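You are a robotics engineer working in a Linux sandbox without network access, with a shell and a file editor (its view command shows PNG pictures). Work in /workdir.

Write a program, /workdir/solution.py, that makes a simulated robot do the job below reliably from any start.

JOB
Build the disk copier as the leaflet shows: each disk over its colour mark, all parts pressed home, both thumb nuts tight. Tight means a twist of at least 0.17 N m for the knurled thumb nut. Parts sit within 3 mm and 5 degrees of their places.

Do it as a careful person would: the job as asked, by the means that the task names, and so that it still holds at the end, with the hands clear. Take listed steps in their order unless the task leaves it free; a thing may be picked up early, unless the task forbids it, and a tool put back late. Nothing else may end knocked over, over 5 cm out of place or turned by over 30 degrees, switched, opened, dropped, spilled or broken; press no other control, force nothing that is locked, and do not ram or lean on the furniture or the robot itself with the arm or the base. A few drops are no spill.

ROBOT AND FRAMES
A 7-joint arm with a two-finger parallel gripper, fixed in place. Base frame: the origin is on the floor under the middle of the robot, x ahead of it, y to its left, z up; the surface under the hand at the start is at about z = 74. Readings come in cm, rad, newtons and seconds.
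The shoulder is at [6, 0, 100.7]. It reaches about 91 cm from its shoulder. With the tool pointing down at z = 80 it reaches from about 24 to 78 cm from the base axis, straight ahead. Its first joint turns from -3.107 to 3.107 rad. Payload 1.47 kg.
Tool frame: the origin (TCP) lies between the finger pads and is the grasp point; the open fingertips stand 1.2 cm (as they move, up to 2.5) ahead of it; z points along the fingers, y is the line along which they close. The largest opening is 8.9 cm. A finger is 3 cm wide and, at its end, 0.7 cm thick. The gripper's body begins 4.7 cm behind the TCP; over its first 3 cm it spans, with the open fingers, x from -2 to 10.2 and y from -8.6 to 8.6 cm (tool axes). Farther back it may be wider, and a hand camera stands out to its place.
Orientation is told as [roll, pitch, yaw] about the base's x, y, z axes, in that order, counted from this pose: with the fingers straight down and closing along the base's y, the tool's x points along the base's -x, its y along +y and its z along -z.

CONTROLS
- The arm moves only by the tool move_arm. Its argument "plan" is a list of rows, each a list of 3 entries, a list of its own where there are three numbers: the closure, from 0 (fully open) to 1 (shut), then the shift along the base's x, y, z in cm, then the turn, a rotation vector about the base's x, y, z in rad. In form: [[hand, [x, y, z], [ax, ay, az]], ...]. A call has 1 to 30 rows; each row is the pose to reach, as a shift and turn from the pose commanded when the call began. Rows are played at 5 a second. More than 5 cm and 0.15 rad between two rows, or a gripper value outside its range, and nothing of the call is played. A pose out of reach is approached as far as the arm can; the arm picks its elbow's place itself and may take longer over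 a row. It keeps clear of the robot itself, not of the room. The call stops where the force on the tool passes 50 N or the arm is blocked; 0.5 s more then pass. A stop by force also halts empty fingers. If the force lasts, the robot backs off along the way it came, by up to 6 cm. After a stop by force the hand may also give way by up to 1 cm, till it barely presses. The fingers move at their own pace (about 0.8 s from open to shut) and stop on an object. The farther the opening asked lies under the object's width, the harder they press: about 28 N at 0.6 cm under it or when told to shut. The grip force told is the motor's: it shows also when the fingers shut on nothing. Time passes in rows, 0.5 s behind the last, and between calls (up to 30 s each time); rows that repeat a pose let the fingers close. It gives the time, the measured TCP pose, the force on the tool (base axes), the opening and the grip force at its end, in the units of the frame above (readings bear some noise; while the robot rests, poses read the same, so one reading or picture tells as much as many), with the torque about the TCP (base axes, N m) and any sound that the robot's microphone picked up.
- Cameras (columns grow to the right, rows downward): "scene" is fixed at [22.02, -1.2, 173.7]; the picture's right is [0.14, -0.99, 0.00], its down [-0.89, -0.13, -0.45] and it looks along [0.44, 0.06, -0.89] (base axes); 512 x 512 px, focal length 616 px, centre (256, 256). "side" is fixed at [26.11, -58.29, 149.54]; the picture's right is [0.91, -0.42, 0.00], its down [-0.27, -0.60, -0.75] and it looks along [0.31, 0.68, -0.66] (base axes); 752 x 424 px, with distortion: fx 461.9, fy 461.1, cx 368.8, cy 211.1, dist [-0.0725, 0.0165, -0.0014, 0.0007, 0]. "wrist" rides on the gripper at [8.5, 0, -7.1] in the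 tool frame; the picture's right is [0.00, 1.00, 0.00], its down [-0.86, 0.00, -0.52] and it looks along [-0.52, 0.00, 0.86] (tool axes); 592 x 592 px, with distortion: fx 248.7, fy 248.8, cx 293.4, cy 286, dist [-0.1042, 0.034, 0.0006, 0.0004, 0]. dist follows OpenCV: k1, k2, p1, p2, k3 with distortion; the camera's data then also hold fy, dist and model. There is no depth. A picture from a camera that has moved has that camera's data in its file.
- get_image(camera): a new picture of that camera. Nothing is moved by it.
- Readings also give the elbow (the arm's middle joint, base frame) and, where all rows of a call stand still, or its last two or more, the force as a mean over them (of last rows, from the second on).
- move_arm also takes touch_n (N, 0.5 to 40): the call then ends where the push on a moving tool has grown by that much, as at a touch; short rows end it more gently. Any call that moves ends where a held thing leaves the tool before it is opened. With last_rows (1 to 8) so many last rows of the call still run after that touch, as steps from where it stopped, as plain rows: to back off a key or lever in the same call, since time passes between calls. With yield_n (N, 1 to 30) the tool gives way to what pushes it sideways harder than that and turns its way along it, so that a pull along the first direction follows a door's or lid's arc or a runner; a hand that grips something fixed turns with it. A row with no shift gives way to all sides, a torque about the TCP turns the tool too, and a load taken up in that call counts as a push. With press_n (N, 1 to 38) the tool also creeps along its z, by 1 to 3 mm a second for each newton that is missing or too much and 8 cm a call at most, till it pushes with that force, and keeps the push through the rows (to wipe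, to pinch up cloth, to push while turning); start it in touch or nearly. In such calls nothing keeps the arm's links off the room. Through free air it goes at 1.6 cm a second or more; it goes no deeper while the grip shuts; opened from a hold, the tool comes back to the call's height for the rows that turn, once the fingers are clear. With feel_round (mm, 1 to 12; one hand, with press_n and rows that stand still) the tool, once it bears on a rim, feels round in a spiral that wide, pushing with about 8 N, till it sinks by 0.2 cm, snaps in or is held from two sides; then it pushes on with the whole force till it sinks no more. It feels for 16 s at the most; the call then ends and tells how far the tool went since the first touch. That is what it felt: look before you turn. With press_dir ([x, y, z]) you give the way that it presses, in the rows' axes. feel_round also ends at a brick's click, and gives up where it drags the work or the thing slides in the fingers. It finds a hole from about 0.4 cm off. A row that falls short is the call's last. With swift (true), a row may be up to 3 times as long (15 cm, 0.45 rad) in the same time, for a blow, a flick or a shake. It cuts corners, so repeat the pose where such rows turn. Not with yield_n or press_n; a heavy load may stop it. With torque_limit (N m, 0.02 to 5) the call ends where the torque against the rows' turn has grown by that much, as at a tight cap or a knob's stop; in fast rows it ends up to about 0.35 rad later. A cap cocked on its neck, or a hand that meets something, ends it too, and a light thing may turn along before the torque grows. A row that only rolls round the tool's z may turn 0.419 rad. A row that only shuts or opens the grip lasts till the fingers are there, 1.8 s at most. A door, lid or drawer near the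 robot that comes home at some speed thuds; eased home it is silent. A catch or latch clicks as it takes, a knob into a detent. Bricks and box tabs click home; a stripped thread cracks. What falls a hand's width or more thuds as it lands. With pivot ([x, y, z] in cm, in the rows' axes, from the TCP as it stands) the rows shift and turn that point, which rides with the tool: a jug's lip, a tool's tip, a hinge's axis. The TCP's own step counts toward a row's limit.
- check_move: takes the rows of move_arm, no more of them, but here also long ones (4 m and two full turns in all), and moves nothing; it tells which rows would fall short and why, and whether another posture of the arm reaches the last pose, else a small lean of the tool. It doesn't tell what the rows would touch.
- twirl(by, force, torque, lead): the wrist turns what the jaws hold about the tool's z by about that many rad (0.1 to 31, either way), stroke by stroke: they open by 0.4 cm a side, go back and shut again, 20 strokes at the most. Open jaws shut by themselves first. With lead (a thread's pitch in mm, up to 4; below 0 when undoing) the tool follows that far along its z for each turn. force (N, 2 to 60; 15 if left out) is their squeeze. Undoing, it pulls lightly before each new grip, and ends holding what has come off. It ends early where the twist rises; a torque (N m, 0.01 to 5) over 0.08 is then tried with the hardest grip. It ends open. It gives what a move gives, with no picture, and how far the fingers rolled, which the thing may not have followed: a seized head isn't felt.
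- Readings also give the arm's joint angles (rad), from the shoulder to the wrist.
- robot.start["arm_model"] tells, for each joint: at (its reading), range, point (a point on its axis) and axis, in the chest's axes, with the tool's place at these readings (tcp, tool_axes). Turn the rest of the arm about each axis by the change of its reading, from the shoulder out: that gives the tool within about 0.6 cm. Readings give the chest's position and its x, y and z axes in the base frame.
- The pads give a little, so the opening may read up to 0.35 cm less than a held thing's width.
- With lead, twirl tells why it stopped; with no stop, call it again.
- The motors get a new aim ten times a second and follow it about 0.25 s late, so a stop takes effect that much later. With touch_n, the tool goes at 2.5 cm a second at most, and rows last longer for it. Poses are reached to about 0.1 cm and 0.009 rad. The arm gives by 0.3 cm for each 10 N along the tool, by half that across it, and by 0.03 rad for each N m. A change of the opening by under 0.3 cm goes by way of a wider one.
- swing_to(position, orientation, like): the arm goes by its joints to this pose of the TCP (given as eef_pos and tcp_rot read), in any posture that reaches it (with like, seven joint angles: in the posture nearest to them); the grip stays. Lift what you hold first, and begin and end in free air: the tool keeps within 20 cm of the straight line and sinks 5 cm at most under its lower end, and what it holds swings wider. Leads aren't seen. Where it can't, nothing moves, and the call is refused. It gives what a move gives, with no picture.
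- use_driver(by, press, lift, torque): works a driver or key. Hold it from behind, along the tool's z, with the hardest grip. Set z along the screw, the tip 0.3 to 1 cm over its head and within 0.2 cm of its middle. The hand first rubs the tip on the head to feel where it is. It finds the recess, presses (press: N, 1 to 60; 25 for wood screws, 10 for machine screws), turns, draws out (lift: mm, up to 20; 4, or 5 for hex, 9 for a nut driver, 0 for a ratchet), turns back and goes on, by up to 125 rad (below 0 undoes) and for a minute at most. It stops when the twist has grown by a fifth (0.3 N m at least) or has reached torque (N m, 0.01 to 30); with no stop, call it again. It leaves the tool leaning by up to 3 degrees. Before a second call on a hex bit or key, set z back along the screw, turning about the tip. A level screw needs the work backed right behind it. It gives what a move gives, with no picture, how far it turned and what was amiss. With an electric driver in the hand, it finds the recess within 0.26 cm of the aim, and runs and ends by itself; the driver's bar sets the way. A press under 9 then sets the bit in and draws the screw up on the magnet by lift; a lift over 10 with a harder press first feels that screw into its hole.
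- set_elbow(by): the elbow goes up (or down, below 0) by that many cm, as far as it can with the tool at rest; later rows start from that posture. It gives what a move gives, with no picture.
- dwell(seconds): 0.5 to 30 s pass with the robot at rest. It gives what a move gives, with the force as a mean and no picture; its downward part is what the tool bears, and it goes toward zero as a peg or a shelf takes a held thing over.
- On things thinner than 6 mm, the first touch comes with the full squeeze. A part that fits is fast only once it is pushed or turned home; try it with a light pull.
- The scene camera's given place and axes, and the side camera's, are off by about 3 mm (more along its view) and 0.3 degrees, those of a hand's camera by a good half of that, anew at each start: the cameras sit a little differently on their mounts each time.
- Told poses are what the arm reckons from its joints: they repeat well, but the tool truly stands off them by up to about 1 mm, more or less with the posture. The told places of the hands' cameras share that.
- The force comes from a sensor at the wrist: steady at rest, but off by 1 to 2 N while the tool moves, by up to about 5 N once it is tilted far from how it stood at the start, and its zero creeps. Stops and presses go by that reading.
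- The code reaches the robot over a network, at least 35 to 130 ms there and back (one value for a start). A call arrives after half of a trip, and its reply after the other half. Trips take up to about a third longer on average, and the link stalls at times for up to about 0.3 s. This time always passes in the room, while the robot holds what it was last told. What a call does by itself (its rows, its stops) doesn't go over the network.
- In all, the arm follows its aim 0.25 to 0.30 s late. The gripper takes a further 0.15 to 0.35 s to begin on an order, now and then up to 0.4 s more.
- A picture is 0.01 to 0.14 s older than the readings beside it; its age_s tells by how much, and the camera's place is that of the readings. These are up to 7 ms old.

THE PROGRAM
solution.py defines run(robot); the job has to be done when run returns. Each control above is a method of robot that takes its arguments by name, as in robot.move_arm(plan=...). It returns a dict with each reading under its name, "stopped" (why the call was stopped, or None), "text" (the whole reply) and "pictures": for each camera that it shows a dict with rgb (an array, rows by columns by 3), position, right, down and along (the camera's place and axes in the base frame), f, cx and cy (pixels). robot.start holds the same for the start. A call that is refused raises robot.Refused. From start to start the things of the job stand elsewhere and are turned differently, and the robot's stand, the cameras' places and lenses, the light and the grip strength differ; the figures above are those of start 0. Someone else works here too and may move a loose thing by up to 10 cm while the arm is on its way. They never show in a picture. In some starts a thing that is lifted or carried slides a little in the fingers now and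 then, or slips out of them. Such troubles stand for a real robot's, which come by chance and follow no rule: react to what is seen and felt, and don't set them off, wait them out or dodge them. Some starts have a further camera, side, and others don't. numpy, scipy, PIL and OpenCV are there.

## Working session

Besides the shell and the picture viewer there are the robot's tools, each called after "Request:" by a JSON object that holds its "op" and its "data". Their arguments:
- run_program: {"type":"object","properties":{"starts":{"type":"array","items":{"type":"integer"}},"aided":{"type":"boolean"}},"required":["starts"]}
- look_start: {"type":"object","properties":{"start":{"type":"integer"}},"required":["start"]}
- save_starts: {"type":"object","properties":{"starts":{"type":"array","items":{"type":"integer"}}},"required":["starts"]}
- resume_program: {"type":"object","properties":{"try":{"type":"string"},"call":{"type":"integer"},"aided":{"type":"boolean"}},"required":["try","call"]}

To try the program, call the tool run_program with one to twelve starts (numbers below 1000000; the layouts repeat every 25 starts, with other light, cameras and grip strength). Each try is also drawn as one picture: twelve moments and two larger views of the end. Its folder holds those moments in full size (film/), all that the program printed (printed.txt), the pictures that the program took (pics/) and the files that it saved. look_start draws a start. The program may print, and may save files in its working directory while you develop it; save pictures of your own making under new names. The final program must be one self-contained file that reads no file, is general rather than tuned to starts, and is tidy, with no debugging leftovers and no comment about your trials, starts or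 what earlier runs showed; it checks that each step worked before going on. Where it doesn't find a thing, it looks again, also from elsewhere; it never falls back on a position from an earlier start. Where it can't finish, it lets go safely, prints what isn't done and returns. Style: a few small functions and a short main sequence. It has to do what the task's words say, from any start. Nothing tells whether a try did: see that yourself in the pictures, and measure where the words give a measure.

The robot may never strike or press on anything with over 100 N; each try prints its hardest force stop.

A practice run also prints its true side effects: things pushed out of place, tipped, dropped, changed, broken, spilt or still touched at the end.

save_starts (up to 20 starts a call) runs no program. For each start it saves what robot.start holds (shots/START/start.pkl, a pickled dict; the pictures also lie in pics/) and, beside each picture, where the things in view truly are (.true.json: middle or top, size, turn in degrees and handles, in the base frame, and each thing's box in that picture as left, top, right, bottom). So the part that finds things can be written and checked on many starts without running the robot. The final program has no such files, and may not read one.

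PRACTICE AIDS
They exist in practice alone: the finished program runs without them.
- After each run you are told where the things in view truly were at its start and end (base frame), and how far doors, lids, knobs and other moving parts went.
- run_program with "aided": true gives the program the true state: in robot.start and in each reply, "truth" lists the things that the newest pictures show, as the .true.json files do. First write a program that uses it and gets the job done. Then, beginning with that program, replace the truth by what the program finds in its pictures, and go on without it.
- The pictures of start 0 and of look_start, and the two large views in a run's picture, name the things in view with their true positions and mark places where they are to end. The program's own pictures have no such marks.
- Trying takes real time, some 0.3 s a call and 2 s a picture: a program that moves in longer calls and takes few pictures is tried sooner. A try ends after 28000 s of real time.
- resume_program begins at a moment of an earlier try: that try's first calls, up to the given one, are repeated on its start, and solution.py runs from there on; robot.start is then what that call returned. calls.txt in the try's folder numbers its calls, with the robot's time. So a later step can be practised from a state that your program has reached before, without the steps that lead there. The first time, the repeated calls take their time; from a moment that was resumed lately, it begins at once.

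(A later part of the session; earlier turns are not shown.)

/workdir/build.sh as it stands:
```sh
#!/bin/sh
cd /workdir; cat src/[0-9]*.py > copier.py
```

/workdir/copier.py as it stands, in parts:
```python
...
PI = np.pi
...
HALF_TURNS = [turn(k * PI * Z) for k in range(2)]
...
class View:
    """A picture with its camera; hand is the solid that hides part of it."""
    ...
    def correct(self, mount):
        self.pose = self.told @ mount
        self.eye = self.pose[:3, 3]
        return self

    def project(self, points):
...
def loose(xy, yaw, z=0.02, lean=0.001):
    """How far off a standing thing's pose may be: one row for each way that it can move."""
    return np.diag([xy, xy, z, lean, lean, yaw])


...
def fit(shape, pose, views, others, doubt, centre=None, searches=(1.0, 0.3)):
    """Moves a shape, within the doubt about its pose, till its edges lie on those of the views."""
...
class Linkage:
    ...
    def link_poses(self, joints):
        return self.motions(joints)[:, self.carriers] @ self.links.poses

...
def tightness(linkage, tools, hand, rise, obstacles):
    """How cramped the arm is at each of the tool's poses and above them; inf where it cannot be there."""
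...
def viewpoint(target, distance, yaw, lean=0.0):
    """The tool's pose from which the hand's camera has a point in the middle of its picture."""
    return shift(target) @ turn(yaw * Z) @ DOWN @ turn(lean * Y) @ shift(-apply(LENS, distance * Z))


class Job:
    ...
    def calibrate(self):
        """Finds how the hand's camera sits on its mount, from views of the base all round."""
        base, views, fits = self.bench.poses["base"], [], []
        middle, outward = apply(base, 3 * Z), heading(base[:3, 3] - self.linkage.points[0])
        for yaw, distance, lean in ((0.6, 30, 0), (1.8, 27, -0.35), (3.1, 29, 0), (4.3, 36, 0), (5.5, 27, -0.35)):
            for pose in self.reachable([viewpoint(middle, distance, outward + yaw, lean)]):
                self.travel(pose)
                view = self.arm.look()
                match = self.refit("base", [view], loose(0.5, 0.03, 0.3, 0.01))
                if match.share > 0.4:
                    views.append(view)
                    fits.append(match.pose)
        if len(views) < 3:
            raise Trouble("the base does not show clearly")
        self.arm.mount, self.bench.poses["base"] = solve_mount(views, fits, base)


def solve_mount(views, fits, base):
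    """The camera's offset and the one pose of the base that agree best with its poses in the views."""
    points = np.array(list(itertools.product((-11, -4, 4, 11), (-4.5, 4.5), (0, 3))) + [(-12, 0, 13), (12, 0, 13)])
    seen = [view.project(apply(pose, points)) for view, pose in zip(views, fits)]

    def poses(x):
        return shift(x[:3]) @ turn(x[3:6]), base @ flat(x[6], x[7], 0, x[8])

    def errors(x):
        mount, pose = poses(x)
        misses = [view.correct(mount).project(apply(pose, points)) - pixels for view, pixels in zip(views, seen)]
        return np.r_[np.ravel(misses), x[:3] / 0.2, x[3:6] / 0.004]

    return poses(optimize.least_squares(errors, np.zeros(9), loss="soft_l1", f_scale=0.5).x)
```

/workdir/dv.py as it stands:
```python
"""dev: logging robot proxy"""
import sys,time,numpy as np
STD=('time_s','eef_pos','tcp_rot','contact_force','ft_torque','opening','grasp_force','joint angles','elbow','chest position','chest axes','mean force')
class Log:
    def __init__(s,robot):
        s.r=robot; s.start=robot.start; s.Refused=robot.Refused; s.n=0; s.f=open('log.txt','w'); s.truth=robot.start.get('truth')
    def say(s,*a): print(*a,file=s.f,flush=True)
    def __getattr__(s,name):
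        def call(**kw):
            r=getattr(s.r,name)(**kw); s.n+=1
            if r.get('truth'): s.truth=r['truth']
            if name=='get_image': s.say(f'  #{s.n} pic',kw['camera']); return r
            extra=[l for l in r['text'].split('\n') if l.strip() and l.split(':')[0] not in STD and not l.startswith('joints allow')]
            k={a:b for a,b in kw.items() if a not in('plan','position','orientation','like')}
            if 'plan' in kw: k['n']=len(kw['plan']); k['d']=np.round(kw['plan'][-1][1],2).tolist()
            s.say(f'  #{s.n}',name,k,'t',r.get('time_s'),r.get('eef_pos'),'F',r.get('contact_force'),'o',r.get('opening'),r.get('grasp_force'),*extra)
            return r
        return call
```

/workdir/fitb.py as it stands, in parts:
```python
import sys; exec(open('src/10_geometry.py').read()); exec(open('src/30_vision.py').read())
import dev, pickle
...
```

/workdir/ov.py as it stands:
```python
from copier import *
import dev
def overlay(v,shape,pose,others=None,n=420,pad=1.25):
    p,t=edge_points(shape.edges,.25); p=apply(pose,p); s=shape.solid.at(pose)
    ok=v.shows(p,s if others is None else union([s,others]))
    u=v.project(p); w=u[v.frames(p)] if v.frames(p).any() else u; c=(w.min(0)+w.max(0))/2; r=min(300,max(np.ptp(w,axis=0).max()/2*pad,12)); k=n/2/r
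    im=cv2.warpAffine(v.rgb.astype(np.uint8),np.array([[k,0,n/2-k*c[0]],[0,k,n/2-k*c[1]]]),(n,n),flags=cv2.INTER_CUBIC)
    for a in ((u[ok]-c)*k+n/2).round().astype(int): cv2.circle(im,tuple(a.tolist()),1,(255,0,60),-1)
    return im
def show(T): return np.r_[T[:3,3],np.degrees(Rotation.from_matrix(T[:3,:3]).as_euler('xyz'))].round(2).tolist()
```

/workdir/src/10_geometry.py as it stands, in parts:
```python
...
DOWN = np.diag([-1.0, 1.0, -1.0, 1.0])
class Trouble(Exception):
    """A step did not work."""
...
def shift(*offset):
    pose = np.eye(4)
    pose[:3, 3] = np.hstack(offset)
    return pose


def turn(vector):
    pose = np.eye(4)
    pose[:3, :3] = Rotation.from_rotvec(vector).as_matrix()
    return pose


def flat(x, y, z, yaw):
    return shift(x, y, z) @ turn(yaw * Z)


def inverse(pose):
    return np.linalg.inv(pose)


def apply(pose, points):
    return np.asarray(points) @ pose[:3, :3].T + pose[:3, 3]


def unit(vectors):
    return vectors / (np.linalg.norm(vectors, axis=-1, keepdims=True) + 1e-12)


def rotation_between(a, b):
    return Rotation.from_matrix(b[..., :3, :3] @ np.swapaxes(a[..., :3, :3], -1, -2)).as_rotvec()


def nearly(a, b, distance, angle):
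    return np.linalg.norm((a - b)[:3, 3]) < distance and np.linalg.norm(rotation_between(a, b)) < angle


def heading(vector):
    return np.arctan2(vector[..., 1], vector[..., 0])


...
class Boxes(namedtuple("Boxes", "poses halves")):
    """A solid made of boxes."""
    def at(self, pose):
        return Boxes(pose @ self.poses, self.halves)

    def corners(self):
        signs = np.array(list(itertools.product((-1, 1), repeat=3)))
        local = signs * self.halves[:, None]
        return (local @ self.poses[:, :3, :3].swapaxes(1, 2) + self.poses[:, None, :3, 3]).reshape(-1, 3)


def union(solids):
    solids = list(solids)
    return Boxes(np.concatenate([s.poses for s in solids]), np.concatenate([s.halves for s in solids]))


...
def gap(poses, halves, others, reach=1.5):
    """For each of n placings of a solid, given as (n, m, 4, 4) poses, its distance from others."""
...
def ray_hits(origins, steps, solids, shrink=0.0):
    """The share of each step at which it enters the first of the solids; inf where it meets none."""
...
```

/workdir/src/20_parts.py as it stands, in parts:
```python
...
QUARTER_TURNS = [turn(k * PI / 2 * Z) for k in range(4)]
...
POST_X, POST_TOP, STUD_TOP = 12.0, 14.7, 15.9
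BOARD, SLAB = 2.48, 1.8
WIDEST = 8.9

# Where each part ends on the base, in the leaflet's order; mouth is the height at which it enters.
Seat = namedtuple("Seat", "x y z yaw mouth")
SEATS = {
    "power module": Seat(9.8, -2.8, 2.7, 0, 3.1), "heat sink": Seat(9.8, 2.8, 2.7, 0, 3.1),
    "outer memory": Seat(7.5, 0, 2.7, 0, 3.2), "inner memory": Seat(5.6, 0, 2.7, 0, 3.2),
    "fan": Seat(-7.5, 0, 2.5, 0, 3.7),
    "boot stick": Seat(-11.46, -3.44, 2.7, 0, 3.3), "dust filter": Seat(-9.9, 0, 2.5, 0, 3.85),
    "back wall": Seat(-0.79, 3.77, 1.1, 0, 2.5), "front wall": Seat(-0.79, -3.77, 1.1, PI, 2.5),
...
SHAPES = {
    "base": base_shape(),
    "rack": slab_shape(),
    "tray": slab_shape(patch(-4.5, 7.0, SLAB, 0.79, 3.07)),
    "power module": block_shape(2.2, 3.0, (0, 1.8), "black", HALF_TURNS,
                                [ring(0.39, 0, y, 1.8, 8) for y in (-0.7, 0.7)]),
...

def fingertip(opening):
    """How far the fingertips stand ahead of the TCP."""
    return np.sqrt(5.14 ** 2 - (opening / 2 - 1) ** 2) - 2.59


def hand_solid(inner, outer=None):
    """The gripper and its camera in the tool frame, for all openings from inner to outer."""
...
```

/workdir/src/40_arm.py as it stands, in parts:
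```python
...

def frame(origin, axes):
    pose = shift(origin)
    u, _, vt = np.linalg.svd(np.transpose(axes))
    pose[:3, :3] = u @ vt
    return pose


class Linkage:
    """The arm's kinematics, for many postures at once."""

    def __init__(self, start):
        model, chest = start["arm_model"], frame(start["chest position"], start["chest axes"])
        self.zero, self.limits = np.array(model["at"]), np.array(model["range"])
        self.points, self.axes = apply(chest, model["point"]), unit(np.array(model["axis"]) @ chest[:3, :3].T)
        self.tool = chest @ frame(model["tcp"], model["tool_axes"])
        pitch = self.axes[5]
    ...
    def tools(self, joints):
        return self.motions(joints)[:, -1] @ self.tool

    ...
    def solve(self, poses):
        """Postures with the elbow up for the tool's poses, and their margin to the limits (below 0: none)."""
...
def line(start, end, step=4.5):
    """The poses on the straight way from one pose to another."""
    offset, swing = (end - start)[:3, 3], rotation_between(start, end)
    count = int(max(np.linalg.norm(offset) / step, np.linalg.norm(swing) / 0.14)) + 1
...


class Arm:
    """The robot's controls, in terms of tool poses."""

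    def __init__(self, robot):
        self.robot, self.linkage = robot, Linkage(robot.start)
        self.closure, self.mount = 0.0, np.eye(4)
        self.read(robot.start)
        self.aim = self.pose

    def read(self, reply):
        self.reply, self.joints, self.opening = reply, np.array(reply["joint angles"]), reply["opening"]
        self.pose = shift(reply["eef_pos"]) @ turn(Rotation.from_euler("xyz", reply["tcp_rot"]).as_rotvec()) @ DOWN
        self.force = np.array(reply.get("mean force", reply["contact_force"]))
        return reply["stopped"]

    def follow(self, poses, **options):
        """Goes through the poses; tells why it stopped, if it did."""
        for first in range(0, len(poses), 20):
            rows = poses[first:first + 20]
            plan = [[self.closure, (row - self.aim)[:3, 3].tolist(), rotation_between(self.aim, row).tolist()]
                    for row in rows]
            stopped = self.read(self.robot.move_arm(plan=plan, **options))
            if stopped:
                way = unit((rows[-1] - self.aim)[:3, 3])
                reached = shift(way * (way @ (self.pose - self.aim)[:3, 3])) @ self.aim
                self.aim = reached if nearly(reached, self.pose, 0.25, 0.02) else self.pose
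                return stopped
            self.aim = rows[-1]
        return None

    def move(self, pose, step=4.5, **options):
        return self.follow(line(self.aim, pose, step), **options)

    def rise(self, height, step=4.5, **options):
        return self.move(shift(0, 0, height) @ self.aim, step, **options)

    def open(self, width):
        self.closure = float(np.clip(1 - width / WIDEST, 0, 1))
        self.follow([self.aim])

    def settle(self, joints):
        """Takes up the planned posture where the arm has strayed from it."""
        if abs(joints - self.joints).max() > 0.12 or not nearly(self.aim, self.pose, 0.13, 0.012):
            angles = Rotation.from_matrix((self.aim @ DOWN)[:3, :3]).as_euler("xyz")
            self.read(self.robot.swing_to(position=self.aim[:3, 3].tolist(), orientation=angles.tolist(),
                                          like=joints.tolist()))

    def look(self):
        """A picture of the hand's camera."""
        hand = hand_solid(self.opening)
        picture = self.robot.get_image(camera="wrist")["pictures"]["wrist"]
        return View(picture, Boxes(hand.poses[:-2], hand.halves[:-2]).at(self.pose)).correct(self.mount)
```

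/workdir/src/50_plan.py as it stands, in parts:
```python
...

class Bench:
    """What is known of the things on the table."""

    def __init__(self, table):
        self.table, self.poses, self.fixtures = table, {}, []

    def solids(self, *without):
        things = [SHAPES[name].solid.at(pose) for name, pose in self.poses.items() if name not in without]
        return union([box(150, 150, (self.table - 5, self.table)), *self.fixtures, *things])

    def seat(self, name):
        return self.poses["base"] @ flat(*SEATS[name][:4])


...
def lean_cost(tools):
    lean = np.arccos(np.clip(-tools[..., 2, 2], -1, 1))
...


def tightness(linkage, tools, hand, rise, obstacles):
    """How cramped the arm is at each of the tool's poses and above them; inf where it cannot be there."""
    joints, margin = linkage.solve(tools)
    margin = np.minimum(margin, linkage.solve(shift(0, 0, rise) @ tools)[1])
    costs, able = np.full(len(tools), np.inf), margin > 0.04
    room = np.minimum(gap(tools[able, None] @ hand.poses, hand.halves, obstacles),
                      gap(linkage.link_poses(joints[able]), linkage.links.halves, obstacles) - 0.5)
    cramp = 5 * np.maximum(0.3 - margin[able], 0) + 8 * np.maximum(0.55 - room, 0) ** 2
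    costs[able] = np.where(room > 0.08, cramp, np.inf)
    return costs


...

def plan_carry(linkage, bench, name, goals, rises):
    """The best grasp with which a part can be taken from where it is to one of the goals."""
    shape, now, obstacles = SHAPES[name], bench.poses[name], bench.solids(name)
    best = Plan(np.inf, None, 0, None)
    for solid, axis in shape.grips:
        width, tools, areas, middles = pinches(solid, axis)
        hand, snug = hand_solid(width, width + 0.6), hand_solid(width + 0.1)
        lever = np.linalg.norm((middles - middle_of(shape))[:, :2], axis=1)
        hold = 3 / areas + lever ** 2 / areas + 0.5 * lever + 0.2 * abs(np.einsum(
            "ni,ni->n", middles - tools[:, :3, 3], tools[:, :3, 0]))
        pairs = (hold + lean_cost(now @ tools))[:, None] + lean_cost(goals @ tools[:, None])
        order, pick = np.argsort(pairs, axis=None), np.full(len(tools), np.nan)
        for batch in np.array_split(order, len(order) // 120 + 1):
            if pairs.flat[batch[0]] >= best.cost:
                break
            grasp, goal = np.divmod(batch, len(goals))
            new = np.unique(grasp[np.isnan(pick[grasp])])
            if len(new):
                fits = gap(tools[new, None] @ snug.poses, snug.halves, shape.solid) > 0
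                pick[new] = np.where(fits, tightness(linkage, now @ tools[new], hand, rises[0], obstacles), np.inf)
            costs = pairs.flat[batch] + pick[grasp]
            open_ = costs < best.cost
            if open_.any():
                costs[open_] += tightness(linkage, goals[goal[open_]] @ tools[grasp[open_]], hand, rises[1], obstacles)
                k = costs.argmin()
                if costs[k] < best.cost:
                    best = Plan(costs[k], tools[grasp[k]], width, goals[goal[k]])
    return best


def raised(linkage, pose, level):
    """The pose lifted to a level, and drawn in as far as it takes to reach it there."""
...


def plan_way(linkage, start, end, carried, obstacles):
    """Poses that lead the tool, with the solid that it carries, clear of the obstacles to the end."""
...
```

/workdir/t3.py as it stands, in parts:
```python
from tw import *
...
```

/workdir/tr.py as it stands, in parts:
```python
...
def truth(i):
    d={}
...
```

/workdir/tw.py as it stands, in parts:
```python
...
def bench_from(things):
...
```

View /workdir/v/a.png

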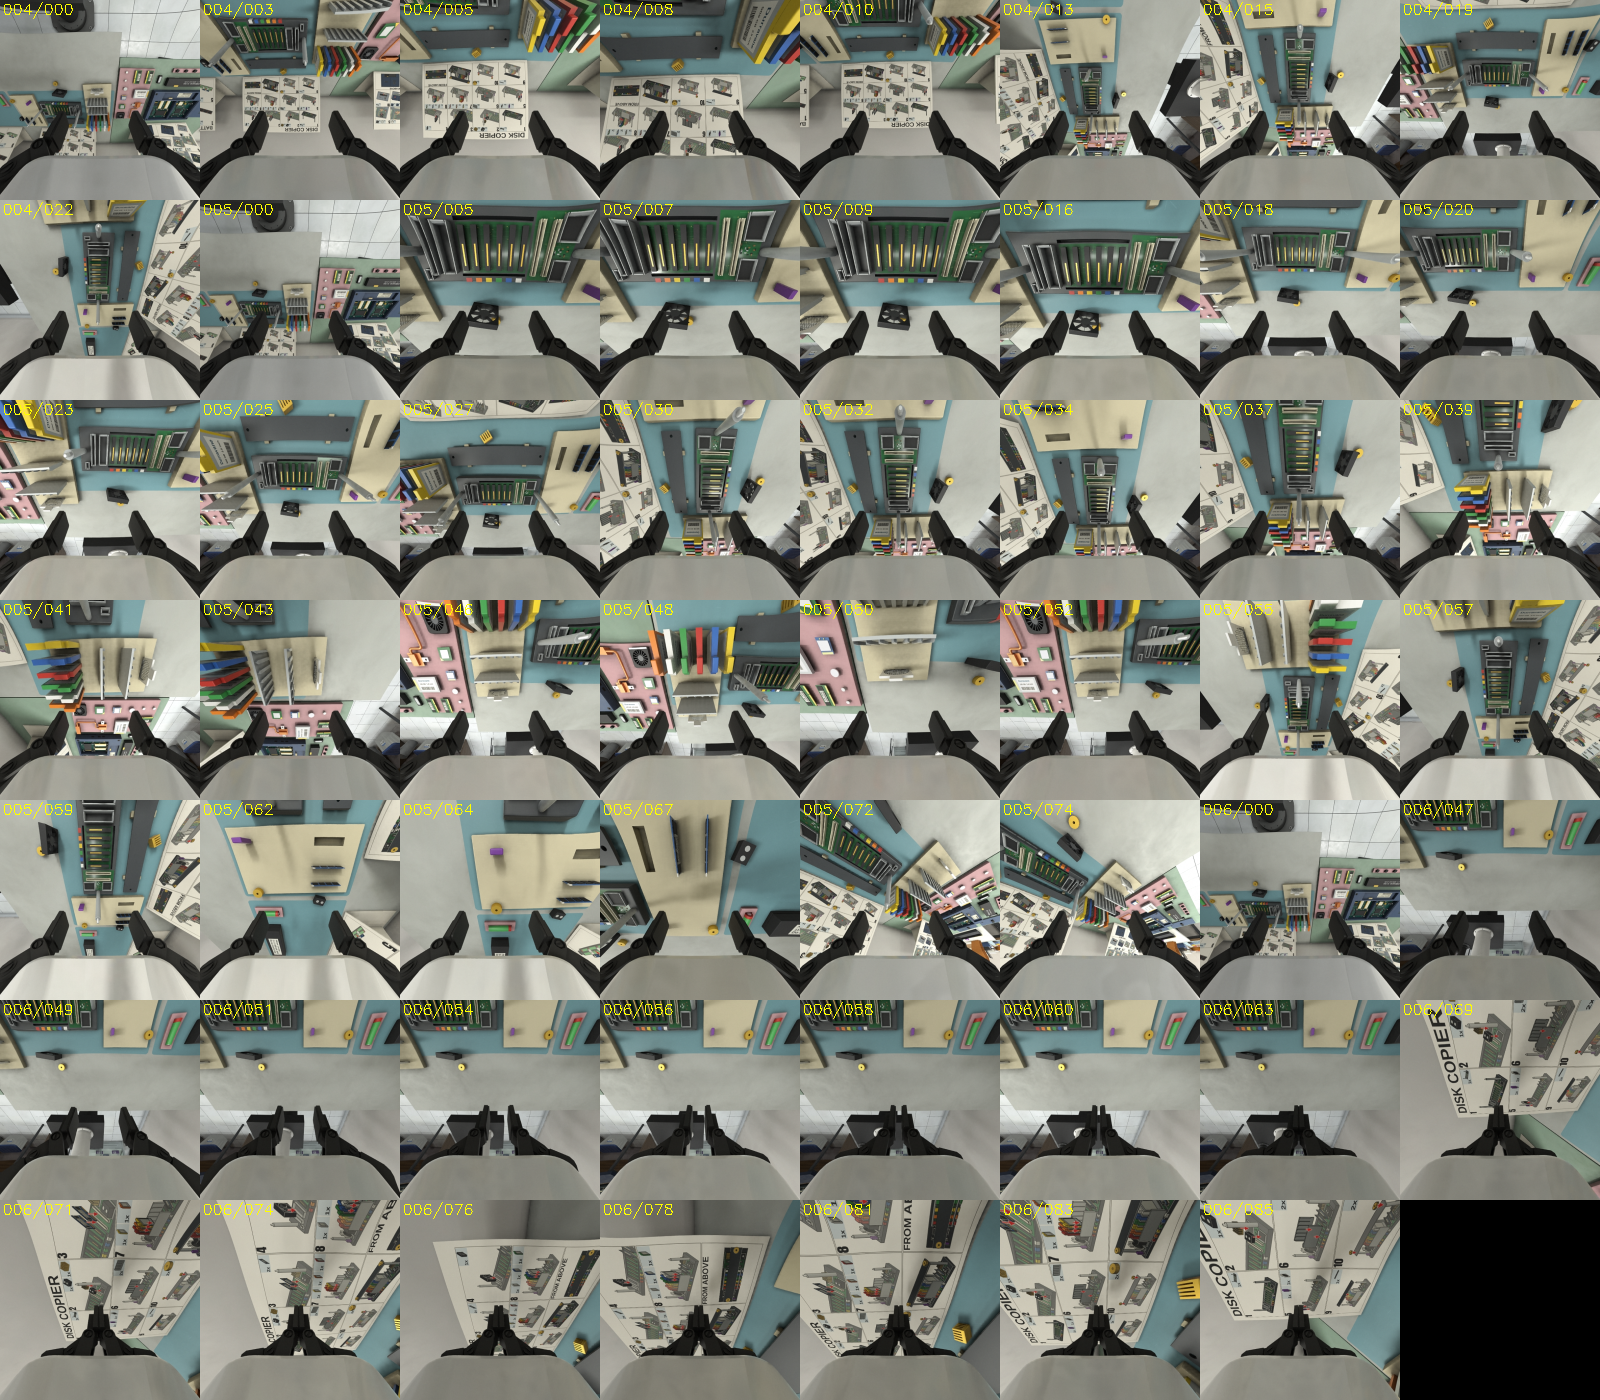

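```bash
cd /workdir && python - <<'E'
import re
s=open('src/40_arm.py').read()
a=s.index('class Arm:')
s=s[:a]+'''class Arm:
    """The robot's controls, in terms of tool poses; aim is the pose last commanded."""

    def __init__(self, robot):
        self.robot, self.linkage = robot, Linkage(robot.start)
        self.closure, self.mount = 0.0, np.eye(4)
        self.read(robot.start)
        self.aim, self.sure = self.pose, False

    def read(self, reply):
        self.reply, self.joints, self.opening = reply, np.array(reply["joint angles"]), reply["opening"]
        self.pose = shift(reply["eef_pos"]) @ turn(Rotation.from_euler("xyz", reply["tcp_rot"]).as_rotvec()) @ DOWN
        self.force = np.array(reply.get("mean force", reply["contact_force"]))
        return reply["stopped"]

    def follow(self, poses, **options):
        """Goes through the poses and comes to rest; tells why it stopped, if it did."""
        poses = [*poses, poses[-1], poses[-1]]
        for first in range(0, len(poses), 30):
            rows = poses[first:first + 30]
            plan = [[self.closure, (row - self.aim)[:3, 3].tolist(), rotation_between(self.aim, row).tolist()]
                    for row in rows]
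            stopped = self.read(self.robot.move_arm(plan=plan, **options))
            if stopped or "press_n" in options:
                way = unit((rows[-1] - self.aim)[:3, 3])
                reached = shift(way * (way @ (self.pose - self.aim)[:3, 3])) @ self.aim
                self.aim, self.sure = reached if nearly(reached, self.pose, 0.25, 0.02) else self.pose, False
                return stopped
            self.aim = rows[-1]
        return None

    def move(self, pose, step=4.5, **options):
        return self.follow(line(self.aim, pose, step), **options)

    def rise(self, height, step=4.5, **options):
        return self.move(shift(0, 0, height) @ self.aim, step, **options)

    def open(self, width):
        self.closure = float(np.clip(1 - width / WIDEST, 0, 1))
        self.follow([self.aim])

    def settle(self):
        """In free air: takes up the planned posture and the exact aim, where the arm may have lost them."""
        joints = self.linkage.solve(self.aim[None])[0][0]
        if not self.sure or abs(joints - self.joints).max() > 0.15:
            angles = Rotation.from_matrix((self.aim @ DOWN)[:3, :3]).as_euler("xyz")
            self.read(self.robot.swing_to(position=self.aim[:3, 3].tolist(), orientation=angles.tolist(),
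                                          like=joints.tolist()))
            self.sure = True

    def look(self):
        """A picture of the hand's camera."""
        hand = hand_solid(self.opening)
        picture = self.robot.get_image(camera="wrist")["pictures"]["wrist"]
        return View(picture, Boxes(hand.poses[:-2], hand.halves[:-2]).at(self.pose)).correct(self.mount)


'''
open('src/40_arm.py','w').write(s)
s=open('src/50_plan.py').read()
s=s.replace('''    cramp = 5 * np.maximum(0.3 - margin[able], 0) + 8 * np.maximum(0.55 - room, 0) ** 2
''','''    eyes, tips = (tools[able] @ LENS)[:, :3, 3], (tools[able] @ shift(3 * Z))[:, :3, 3]
    hidden = ray_hits(eyes + 2 * Z, tips - eyes, obstacles, -0.4) < 0.8
    cramp = 5 * np.maximum(0.3 - margin[able], 0) + 8 * np.maximum(0.55 - room, 0) ** 2 + hidden
''')
s=s.replace("hand, snug = hand_solid(width, width + 0.6), hand_solid(width + 0.1)","taking, leaving = hand_solid(width, width + REACH_IN), hand_solid(width, width + LET_GO)\n        snug = hand_solid(width + 0.1)")
s=s.replace("now @ tools[new], hand, rises[0]","now @ tools[new], taking, rises[0]").replace("tools[grasp[open_]], hand, rises[1]","tools[grasp[open_]], leaving, rises[1]")
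s=s.replace('''class Bench:''','''REACH_IN, LET_GO = 0.8, 0.5      # how much wider than a part the fingers open to take it and to leave it


class Bench:''')
s=s.rstrip('\n')+'\n\n\n'
open('src/50_plan.py','w').write(s)
s=open('src/20_parts.py').read()
s=s.replace("WIDEST = 8.9\n","",1)
s=s.replace('''def fingertip(''','''WIDEST = 8.9
LENS = frame([8.5, 0, -7.05], [Y, [-0.856, 0, -0.517], [-0.517, 0, 0.856]])      # the camera in the tool frame


def fingertip(''').rstrip('\n')+'\n\n\n'
open('src/20_parts.py','w').write(s)
s=open('src/40_arm.py').read()
fr=s[s.index('def frame('):s.index('class Linkage')]
open('src/40_arm.py','w').write(s.replace(fr,''))
s=open('src/10_geometry.py').read()
s=s.replace('def inverse(',fr+'def inverse(').rstrip('\n')+'\n\n\n'
open('src/10_geometry.py','w').write(s)
E
cat > src/60_job.py <<'E'
# ---------------------------------------------------------------- the job

def viewpoint(target, distance, yaw, lean=0.0):
    """The tool's pose from which the hand's camera has a point in the middle of its picture."""
    return shift(target) @ turn(yaw * Z) @ DOWN @ turn(lean * Y) @ shift(-apply(LENS, distance * Z))


def solve_mount(views, fits, base):
    """The camera's offset and the one pose of the base that agree best with its poses in the views."""
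    points = np.array(list(itertools.product((-11, -4, 4, 11), (-4.5, 4.5), (0, 3))) + [(-12, 0, 13), (12, 0, 13)])
    seen = [view.project(apply(pose, points)) for view, pose in zip(views, fits)]

    def poses(x):
        return shift(x[:3]) @ turn(x[3:6]), base @ flat(x[6], x[7], 0, x[8])

    def errors(x):
        mount, pose = poses(x)
        misses = [view.correct(mount).project(apply(pose, points)) - pixels for view, pixels in zip(views, seen)]
        return np.r_[np.ravel(misses), x[:3] / (0.2, 0.2, 0.5), x[3:6] / 0.004]

    return poses(optimize.least_squares(errors, np.zeros(9), loss="soft_l1", f_scale=0.5).x)


def span(solid):
    heights = solid.corners()[:, 2]
    return heights.min(), heights.max()


def must(stopped):
    if stopped:
        raise Trouble(f"the arm was stopped: {stopped}")


class Job:
    def __init__(self, robot):
        self.arm = Arm(robot)
        self.linkage = self.arm.linkage
        self.bench = None
        self.held, self.grasp = None, None      # the part in the hand, and its pose in the tool frame

    def carried(self):
        hand = hand_solid(self.arm.opening)
        return union([hand, SHAPES[self.held].solid.at(self.grasp)]) if self.held else hand

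    def travel(self, pose):
        must(self.arm.follow(plan_way(self.linkage, self.arm.aim, pose, self.carried(), self.bench.solids(self.held))))
        self.arm.settle()

    def overhead(self, pose):
        """The tool's pose raised till all that it carries is higher than the posts."""
        lowest = span(self.carried().at(pose))[0]
        return raised(self.linkage, pose, pose[2, 3] + self.bench.table + STUD_TOP + 1.5 - lowest)

    def reachable(self, poses, margin=0.1):
        poses = np.array(poses)
        hand = hand_solid(self.arm.opening)
        room = gap(poses[:, None] @ hand.poses, hand.halves, self.bench.solids(self.held), 2)
        return poses[(self.linkage.solve(poses)[1] > margin) & (room > 1.9)]

    def refit(self, name, views, doubt, searches=(1.0, 0.3)):
        if self.held:
            self.bench.poses[self.held] = self.arm.pose @ self.grasp
        return fit(SHAPES[name], self.bench.poses[name], views, self.bench.solids(name), doubt, searches=searches)

    def confirm(self, name, views, doubt):
        """Corrects a thing's pose from the views."""
        match = self.refit(name, views, doubt)
        self.bench.poses[name] = match.pose

    def calibrate(self):
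        """Finds how the hand's camera sits on its mount, from views of the base all round."""
        base, views, fits = self.bench.poses["base"], [], []
        middle, outward = apply(base, 3 * Z), heading(base[:3, 3] - self.linkage.points[0])
        for yaw, distance, lean in ((0.6, 30, 0), (1.8, 27, -0.35), (3.1, 29, 0), (4.3, 36, 0), (5.5, 27, -0.35)):
            for pose in self.reachable([viewpoint(middle, distance, outward + yaw, lean)]):
                self.travel(pose)
                view = self.arm.look()
                match = self.refit("base", [view], loose(0.5, 0.03, 0.3, 0.01))
                if match.share > 0.4:
                    views.append(view)
                    fits.append(match.pose)
        if len(views) < 3:
            raise Trouble("the base does not show clearly")
        self.arm.mount, self.bench.poses["base"] = solve_mount(views, fits, base)

    def pick(self, name, plan):
        """Looks at a part from above and from close by, and lifts it with the planned grasp."""
        arm, poses = self.arm, self.bench.poses
        self.travel(self.overhead(poses[name] @ plan.tool))
        arm.open(plan.width + REACH_IN)
        far = arm.look()
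        self.confirm(name, [far], loose(0.3, 0.04))
        grip = poses[name] @ plan.tool
        hover = span(SHAPES[name].solid.at(poses[name]))[1] + 1 - apply(grip, 2.6 * Z)[2]
        self.travel(shift(0, 0, hover) @ grip)
        self.confirm(name, [far, arm.look()], loose(0.15, 0.03))
        must(arm.move(poses[name] @ plan.tool, 1.0, touch_n=6))
        arm.open(0)
        if abs(arm.opening - plan.width) > 0.4:
            raise Trouble(f"the fingers missed the {name}")
        error = inverse(poses[name] @ plan.tool) @ arm.pose
        tool = plan.tool @ shift(error[:3, 3] * (1, 0, 1)) @ turn(rotation_between(np.eye(4), error) * Y)
        self.held, self.grasp = name, inverse(tool)
        must(arm.rise(2.5, 0.8))

    def check_grasp(self, view):
        """Finds where the part is in the fingers, in case it has slid."""
        shape, tool = SHAPES[self.held], self.arm.pose
        side, closing, along = tool[:3, :3].T
        ways = np.array([[*0.3 * side, 0, 0, 0], [*0.3 * along, 0, 0, 0], [0, 0, 0, *0.06 * closing],
                         [*0.04 * closing, 0, 0, 0]])
        match = fit(shape, tool @ self.grasp, [view], self.bench.solids(self.held), ways, apply(tool, 1.5 * Z))
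        return match

    def insert(self, name, place):
        """Lowers the held part into its seat; place is its pose there, in the base's frame."""
        arm, seat = self.arm, SEATS[name]

        def tool(height):
            return self.bench.poses["base"] @ shift(0, 0, height - place[2, 3]) @ place @ inverse(self.grasp)

        def height():
            return (arm.pose @ self.grasp)[2, 3] - self.bench.table

        self.travel(self.overhead(tool(seat.mouth)))
        view = arm.look()
        self.confirm("base", [view], loose(0.3, 0.02, 0.001))
        self.check_grasp(view)
        self.travel(tool(seat.mouth + 0.8))
        view = arm.look()
        self.confirm("base", [view], loose(0.1, 0.005, 0.001))
        self.check_grasp(view)
        arm.move(tool(seat.mouth + 0.4))
        arm.move(tool(seat.mouth - 0.6), 0.15, touch_n=4)
        if height() > seat.mouth - 0.3:
            arm.follow([arm.aim], press_n=15, feel_round=3, press_dir=[0, 0, -1])
            arm.rise(0.5)
E
./build.sh; python t3.py 7 0
```

```text
Traceback (most recent call last):
  File "/workdir/t3.py", line 1, in <module>
    from tw import *
  File "/workdir/tw.py", line 2, in <module>
    from copier import *
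  File "/workdir/copier.py", line 258, in <module>
    "power module": block_shape(2.2, 3.0, (0, 1.8), "black", HALF_TURNS,
                    ~~~~~~~~~~~^^^^^^^^^^^^^^^^^^^^^^^^^^^^^^^^^^^^^^^^^
  File "/workdir/copier.py", line 201, in block_shape
    grips = [(body, axis) for axis in range(3) if 2 * body.halves[0, axis] < WIDEST - 1]
                                                                             ^^^^^^
NameError: name 'WIDEST' is not defined
```

```bash
cd /workdir && python - <<'E'
s=open('src/20_parts.py').read()
s=s.replace("WIDEST = 8.9\n","",1).replace("BOARD, SLAB = 2.48, 1.8\n","BOARD, SLAB = 2.48, 1.8\nWIDEST = 8.9\n")
open('src/20_parts.py','w').write(s)
s=open('src/40_arm.py').read()
s=s.replace('''            if stopped or "press_n" in options:
''','''            if stopped:
''')
s=s.replace('''    def open(self, width):''','''    def feel(self, force, reach):
        """Feels round for a way down, pushes with the force, and eases off again."""
        stopped = self.follow([self.aim], press_n=force, press_dir=[0, 0, -1], feel_round=10 * reach)
        self.aim, self.sure = shift(-GIVE * self.force[2] * Z) @ self.pose, False
        self.move(self.pose)
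        return stopped

    def twirl(self, angle, **options):
        stopped = self.read(self.robot.twirl(by=angle, **options))
        self.aim, self.sure, self.closure = self.pose, False, 1 - self.opening / WIDEST
        return stopped

    def open(self, width):''')
s=s.replace('''class Linkage:''','''GIVE = 0.036      # cm by which the arm gives for each N


class Linkage:''')
open('src/40_arm.py','w').write(s)
s=open('src/60_job.py').read()
s=s[:s.index('    def insert(')]+'''    def height(self):
        return (self.arm.pose @ self.grasp)[2, 3] - self.bench.table

    def insert(self, name, place):
        """Lowers the held part into its seat; place is where to leave it, in the base's frame."""
        arm, seat, end = self.arm, SEATS[name], place[2, 3]

        def tool(height):
            return self.bench.poses["base"] @ shift(0, 0, height - end) @ place @ inverse(self.grasp)

        self.travel(self.overhead(tool(seat.mouth)))
        view = arm.look()
        self.confirm("base", [view], loose(0.3, 0.02, 0.001))
        self.check_grasp(view)
        self.travel(tool(seat.mouth + 0.8))
        view = arm.look()
        self.confirm("base", [view], loose(0.1, 0.005, 0.001))
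        self.check_grasp(view)
        arm.move(self.inject @ tool(seat.mouth + 0.4))
        arm.rise(-1.0, 0.15, touch_n=4)
        if self.height() > seat.mouth - 0.3:
            arm.feel(12, 0.3)
        if end > seat.z:
            arm.rise(end - self.height(), 0.4, touch_n=8)
        else:
            arm.rise(end - self.height(), 0.25, touch_n=8)
            arm.rise(-1.2, 0.15, touch_n=20)
        if abs(self.height() - end) > 0.3:
            raise Trouble(f"the {name} did not go in")

    def release(self, pose):
        name, self.held = self.held, None
        self.arm.open(self.arm.opening + LET_GO)
        self.bench.poses[name] = pose
        top = span(SHAPES[name].solid.at(pose))[1]
        must(self.arm.rise(top + 2 - apply(self.arm.aim, 2.6 * Z)[2], 1.5))

    def press(self, name):
        """Presses a part down with the shut fingertips, and tells how high it then stands."""
        arm, pose = self.arm, self.bench.poses[name]
        corners = SHAPES[name].solid.corners()
        top = corners[corners[:, 2] > corners[:, 2].max() - 0.01].mean(0)
        spot = pose @ shift(top + fingertip(0) * Z)
        arm.open(0)
        tools = np.array([spot @ quarter @ DOWN for quarter in QUARTER_TURNS])
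        costs = tightness(self.linkage, tools, hand_solid(0), 3, self.bench.solids(name))
        tool = tools[np.argmin(costs + abs(tools[:, :3, 0] @ pose[:3, 0]) + 0.1 * np.linalg.norm(rotation_between(arm.aim, tools), axis=1))]
        self.travel(shift(0, 0, 2) @ tool)
        arm.rise(-2.6, 0.3, touch_n=4)
        arm.rise(-1.5, 0.15, touch_n=20)
        height = arm.pose[2, 3] - tool[2, 3]
        must(arm.move(shift(0, 0, 2) @ tool))
        return height
'''
open('src/60_job.py','w').write(s)
s=open('dv.py').read()
s=s.replace("'F',r.get('contact_force'),","'F',r.get('contact_force'),'M',r.get('ft_torque'),")
s=s.replace("""            if r.get('truth'): s.truth=r['truth']
""","""            if r.get('truth'): s.truth=r['truth']; s.hook(s.truth)
""").replace("    def say(","    def hook(s,t): pass\n    def say(")
s=s.replace(",*extra)",",*[e[:260].replace('the force on the tool changed by as much as was asked; the commanded pose now lies on','touch')[:(28 if 'changed by as much' in e and 'touch_n' in kw else 400)] for e in extra])")
open('dv.py','w').write(s)
E
./build.sh; python t3.py 7 0; grep -h "stopped" runs/008*/log.txt | head -2
```

```text
7 power module cost 1.9 w 2.2 tip [-0.   -0.01  0.99] lean 8 8 x [ 0.  -1.  -0.1] z [-0.   0.1 -1. ] 1.6
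7 heat sink cost 3.0 w 2.4 tip [-0.   -0.76  1.05] lean 8 8 x [ 1.  -0.   0.1] z [ 0.1  0.  -1. ] 2.0
7 outer memory cost 5.1 w 0.3 tip [-0.   -0.86  1.82] lean 15 15 x [ 0.  -1.  -0.3] z [-0.   0.3 -1. ] 2.2
7 inner memory cost 2.1 w 0.3 tip [0.  0.  2.4] lean 0 0 x [ 0.  1. -0.] z [ 0. -0. -1.] 1.2
7 fan cost 0.9 w 6.0 tip [0.28 0.   2.4 ] lean 8 8 x [ 1.  -0.  -0.1] z [-0.1  0.  -1. ] 2.0
7 boot stick cost 2.1 w 0.8 tip [-0.    0.11  1.96] lean 8 8 x [0.  1.  0.1] z [-0.   0.1 -1. ] 1.4
7 dust filter cost 3.8 w 0.5 tip [-0.   -1.76  5.74] lean 8 8 x [-0.   1.  -0.1] z [ 0.  -0.1 -1. ] 5.7
7 back wall cost 0.4 w 0.8 tip [-0.  -0.2  6.2] lean 0 0 x [1. 0. 0.] z [ 0.  0. -1.] 0.6
7 front wall cost 0.3 w 0.8 tip [ 0.  -0.2  3.6] lean 0 0 x [ 1. -0. -0.] z [-0.  0. -1.] 0.6
7 red disk cost 1.3 w 7.0 tip [-0.   0.   7.8] lean 0 0 x [1. 0. 0.] z [ 0.  0. -1.] 2.3
7 orange disk cost 3.4 w 7.0 tip [-0.  0.  9.] lean 0 0 x [1. 0. 0.] z [ 0.  0. -1.] 4.1
7 yellow disk cost 1.2 w 7.0 tip [0.75 0.   6.3 ] lean 0 0 x [1. 0. 0.] z [ 0.  0. -1.] 3.1
7 green disk cost 1.2 w 7.0 tip [0.75 0.   6.3 ] lean 0 0 x [1. 0. 0.] z [ 0.  0. -1.] 3.0
7 blue disk cost 1.2 w 7.0 tip [0.75 0.   6.3 ] lean 0 0 x [-1.  0. -0.] z [ 0.  0. -1.] 2.8
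7 white disk cost 1.2 w 7.0 tip [0.75 0.   6.3 ] lean 0 0 x [-1.  0. -0.] z [ 0.  0. -1.] 3.0
7 top bar cost 2.0 w 4.8 tip [0. 0. 0.] lean 0 0 x [1. 0. 0.] z [ 0.  0. -1.] 0.8
0 power module cost 3.4 w 2.2 tip [0.   0.26 1.36] lean 8 8 x [-0.   1.   0.1] z [-0.   0.1 -1. ] 1.4
0 heat sink NONE 0.9
0 outer memory cost 6.6 w 0.3 tip [-0.   -1.73  2.15] lean 15 15 x [0.  1.  0.3] z [-0.   0.3 -1. ] 2.2
0 inner memory cost 2.9 w 0.3 tip [-0.    0.32  2.48] lean 8 8 x [0.  1.  0.1] z [-0.   0.1 -1. ] 1.3
0 fan cost 0.6 w 6.0 tip [0.2 0.  2.3] lean nan 0 x [ 1. -0. -0.] z [-0.  0. -1.] 3.4
0 boot stick cost 1.5 w 0.8 tip [-0.    0.11  1.96] lean 8 8 x [ 0.  -1.  -0.1] z [-0.   0.1 -1. ] 0.9
0 dust filter cost 3.8 w 0.5 tip [-0.   -1.76  5.74] lean 8 8 x [-0.   1.  -0.1] z [ 0.  -0.1 -1. ] 6.0
0 back wall cost 0.4 w 0.8 tip [-0.  -0.2  6.2] lean 0 0 x [1. 0. 0.] z [ 0.  0. -1.] 0.6
0 front wall cost 0.3 w 0.8 tip [ 0.  -0.2  3.6] lean 0 0 x [ 1. -0. -0.] z [-0.  0. -1.] 0.5
0 red disk cost 1.3 w 7.0 tip [-0.   0.   7.8] lean 0 0 x [-1. -0. -0.] z [ 0.  0. -1.] 2.4
0 orange disk cost 3.6 w 7.0 tip [-0.49  0.    8.96] lean 15 15 x [-1.  -0.   0.3] z [-0.3 -0.  -1. ] 3.3
0 yellow disk cost 1.2 w 7.0 tip [0.75 0.   6.3 ] lean 0 0 x [1. 0. 0.] z [ 0.  0. -1.] 2.7
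0 green disk cost 1.2 w 7.0 tip [0.75 0.   6.3 ] lean 0 0 x [1. 0. 0.] z [ 0.  0. -1.] 2.5
0 blue disk cost 1.2 w 7.0 tip [0.75 0.   6.3 ] lean 0 0 x [-1. -0. -0.] z [ 0.  0. -1.] 2.4
0 white disk cost 1.7 w 7.0 tip [0.7  0.   6.84] lean 8 8 x [-1.  -0.   0.1] z [-0.1 -0.  -1. ] 2.8
0 top bar cost 20.8 w 4.8 tip [ 3.75  0.   -0.01] lean 30 30 x [-0.9 -0.   0.5] z [-0.5 -0.  -0.9] 1.1
  #32 move_arm {'touch_n': 3, 'n': 14, 'd': [0.0, 0.0, -2.0]} t 51.0 [53.82, -15.78, 80.38] F [-1.0, -0.1, -1.0] o 2.21 27.4 heard: snap stopped in row 6: the force on the tool changed by as much as was asked; the commanded pose now lies on the row's line, as far along as the tool got
  #33 move_arm {'touch_n': 8, 'n': 10, 'd': [0.0, 0.0, -1.46]} t 52.6 [53.82, -15.77, 80.38] F [-0.4, 0.1, -0.2] o 2.21 27.8 stopped in row 5: the force on the tool changed by as much as was asked; the commanded pose now lies on the row's line, as far along as the tool got/workdir/t3.py:17: RuntimeWarning: invalid value encountered in arccos
  print(i,n,'cost %.1f w %.1f'%(p.cost,p.width),'tip',apply(p.tool,[0,0,fingertip(p.width)]).round(2),'lean %.0f %.0f'%(np.degrees(np.arccos(-A[2,2])),np.degrees(np.arccos(-B[2,2]))),'x',B[:3,0].round(1),'z',B[:3,2].round(1),round(time.time()-t,1))
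```

```bash
cd /workdir && python - <<'E'
from tw import *
from tr import truth
from ov import show
import pickle
s=pickle.load(open('shots/0/start.pkl','rb')); L=Linkage(s); b=bench_from(truth(0))
for n in SEATS:
    if n in b.poses and n!='top bar': b.poses[n]=b.seat(n)
n='top bar'; print(show(b.poses[n]),show(b.poses['rack']))
o=b.solids(n); h=hand_solid(4.8,5.6)
for k in HALF_TURNS:
  for P in (b.poses[n],b.seat(n)):
    t=(P@shift(0,0,2.4)@k@DOWN)[None]
    j,m=L.solve(t); print(j.round(2),m,L.solve(shift(0,0,4)@t)[1],gap(t[:,None]@h.poses,h.halves,o),gap(L.link_poses(j),L.links.halves,o))
E
```

```text
[74.8, 4.0, 75.2, 0.0, 0.0, -90.0] [60.8, 26.69, 74.0, 0.0, 0.0, -88.0]
[[ 0.06  1.01  0.    1.07  0.    1.07 -1.51]] [0.447] [0.425] [0.] [1.5]
[[ 0.06  0.42  0.    1.66  0.    1.07 -1.49]] [0.92] [0.966] [0.574] [1.5]
[[0.06 1.01 0.   1.07 0.   1.07 1.63]] [0.446] [0.423] [0.] [1.5]
[[0.06 0.42 0.   1.65 0.   1.07 1.65]] [0.921] [0.965] [0.574] [1.5]
```

```bash
cd /workdir && python - <<'E'
s=open('src/50_plan.py').read()
s=s.replace("def plan_carry(linkage, bench, name, goals, rises):","def plan_carry(linkage, bench, name, goals, drawbacks, rises):")
s=s.replace("+ lean_cost(goals @ tools[:, None])\n","+ lean_cost(goals @ tools[:, None]) + drawbacks\n")
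open('src/50_plan.py','w').write(s)
E
./build.sh
cat > solution.py <<'E'
import sys; sys.path.insert(0,'/workdir')
from tw import *
from dv import Log
from ov import show
import pickle,traceback,time
from tr import truth
import os
def run(robot):
    R=Log(robot); say=R.say
    try: main(R,say)
    except Exception: say(traceback.format_exc())
INJ={'heat sink':(.3,0),'fan':(.25,0),'dust filter':(.2,.1),'back wall':(.25,0),'yellow disk':(.25,0),'top bar':(0,.25)}
def main(R,say):
    i=int(os.getcwd().split('start')[-1])%25; cwd=os.getcwd(); os.chdir('/workdir'); T=truth(i); os.chdir(cwd)
    class J(Job):
        def confirm(s,n,v,d):
            m=s.refit(n,v,d); say('confirm',n,show(inverse(s.bench.poses[n])@m.pose),round(m.share,2),m.count); s.bench.poses[n]=m.pose
        def check_grasp(s,v):
            m=Job.check_grasp(s,v); say('inhand',show(inverse(s.grasp)@inverse(s.arm.pose)@m.pose),round(m.share,2),m.count)
        def height(s):
            say('   at',show(inverse(s.bench.poses['base']@s.place)@s.arm.pose@s.grasp)); return Job.height(s)
    j=J(R); a=j.arm; b=j.bench=bench_from(T)
    b.poses['left nut']=flat(42.52,1.25,74,0); b.poses['right nut']=flat(59.64,-22.64,75.8,0)
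    a.settle()
    j.calibrate(); say('mount',show(a.mount),'base',show(b.poses['base']))
    for n in list(SEATS)[:17]:
        shape=SHAPES[n]; S=SEATS[n]; earlies=(0,1.3) if 'disk' in n else (0,)
        alike=shape.alike if 'nut' not in n else [turn(k*PI/4*Z) for k in range(8)]
        goals=np.array([shift(0,0,e)@b.seat(n)@k for e in earlies for k in alike]); dr=np.array([1.5*e for e in earlies for k in alike])
        p=plan_carry(j.linkage,b,n,goals,dr,(4,S.mouth-S.z+2))
        place=j.place=inverse(b.poses['base'])@p.goal
        if abs(place[2,3]-S.z)<.01: place[2,3]=S.z
        say('=====',n,'w',p.width,'tool',show(p.tool),'place',show(place),'cost',p.cost)
        j.pick(n,p)
        j.inject=shift(b.poses['base'][:3,:2]@INJ.get(n,(0,0)),)
        if 'nut' in n:
            pickle.dump((b.poses,a.mount,a.aim,j.grasp),open('state.pkl','wb'))
            j.travel(shift(0,0,3)@b.seat(n)@inverse(flat(*S[:4]))@place@inverse(j.grasp)); a.look(); 
            pickle.dump((b.poses,a.mount,a.aim,j.grasp),open('state.pkl','wb')); return
        try: j.insert(n,place)
        except Trouble as t: say('TROUBLE',t)
        if place[2,3]==S.z:
            say('pull'); a.rise(.5,.1,touch_n=4); j.height(); a.rise(-1,.15,touch_n=10); j.height()
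        j.release(b.poses['base']@shift(0,0,S.z-place[2,3])@place)
        v=a.look(); m=j.refit(n,[v],loose(.05,.01,.3,.01)); say('seated',show(inverse(b.poses[n])@m.pose),m.share)
        if place[2,3]>S.z or n in('back wall','fan','red disk'): say('press',j.press(n))
E
```

```text
(no output)
```

Request:
{"op": "run_program", "data": {"starts": [7]}}

```text
start 7: the program ran to its end; ended at 171 s after 94 calls; force stops 0; side effects: none; picture: runs/009_start7/film.png
truly, at the start (base frame, cm): disk copier base middle [56.8, -6.0, 81.9], turned -90.0 degrees; ribbed guide wall middle [62.5, 17.6, 78.8], turned -90.0 degrees; ribbed guide wall middle [57.0, 17.6, 78.8], turned -90.0 degrees; square case fan middle [65.3, -42.1, 77.0], turned -4.0 degrees; white dust filter middle [51.3, 17.6, 78.3], turned 0.0 degrees; top bar middle [68.6, -5.9, 75.5], turned -85.0 degrees; copier memory module middle [69.3, -29.4, 76.3], turned -90.0 degrees; copier memory module middle [69.3, -33.4, 76.3], turned -90.0 degrees; gold heat sink middle [64.7, -5.8, 75.0], turned -92.0 degrees; black power module middle [48.4, -8.7, 74.9], turned -26.0 degrees; purple boot stick middle [52.8, -23.9, 77.2], turned -90.0 degrees; red disk caddy middle [71.3, 16.4, 80.1], turned -90.0 degrees; orange disk caddy middle [71.3, 23.6, 80.1], turned -90.0 degrees; yellow disk caddy middle [71.3, 11.6, 80.1], turned -90.0 degrees; green disk caddy middle [71.3, 18.8, 80.1], turned -90.0 degrees; blue disk caddy middle [71.3, 14.0, 80.1], turned -90.0 degrees
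truly, at the end (base frame, cm): disk copier base middle [56.8, -6.0, 81.9], turned -90.0 degrees; ribbed guide wall middle [62.5, 17.6, 78.8], turned -90.0 degrees; ribbed guide wall middle [57.0, 17.6, 78.8], turned -90.0 degrees; square case fan middle [65.3, -42.1, 77.0], turned -4.0 degrees; white dust filter middle [51.3, 17.6, 78.3], turned 0.0 degrees; top bar middle [68.6, -5.9, 75.5], turned -85.0 degrees; copier memory module middle [69.2, -29.2, 76.3], turned -90.0 degrees; copier memory module middle [56.8, -13.5, 78.2], turned -90.0 degrees; gold heat sink middle [59.6, -15.8, 77.7], turned 180.0 degrees; black power module middle [54.0, -15.8, 77.6], turned -90.0 degrees; purple boot stick middle [52.8, -23.6, 77.2], turned -90.0 degrees; red disk caddy middle [71.3, 16.4, 80.1], turned -90.0 degrees; orange disk caddy middle [71.3, 23.6, 80.1], turned -90.0 degrees; yellow disk caddy middle [71.3, 11.6, 80.1], turned -90.0 degrees; green disk caddy middle [71.3, 18.8, 80.1], turned -90.0 degrees; blue disk caddy middle [71.3, 14.0, 80.1], turned -90.0 degrees
```

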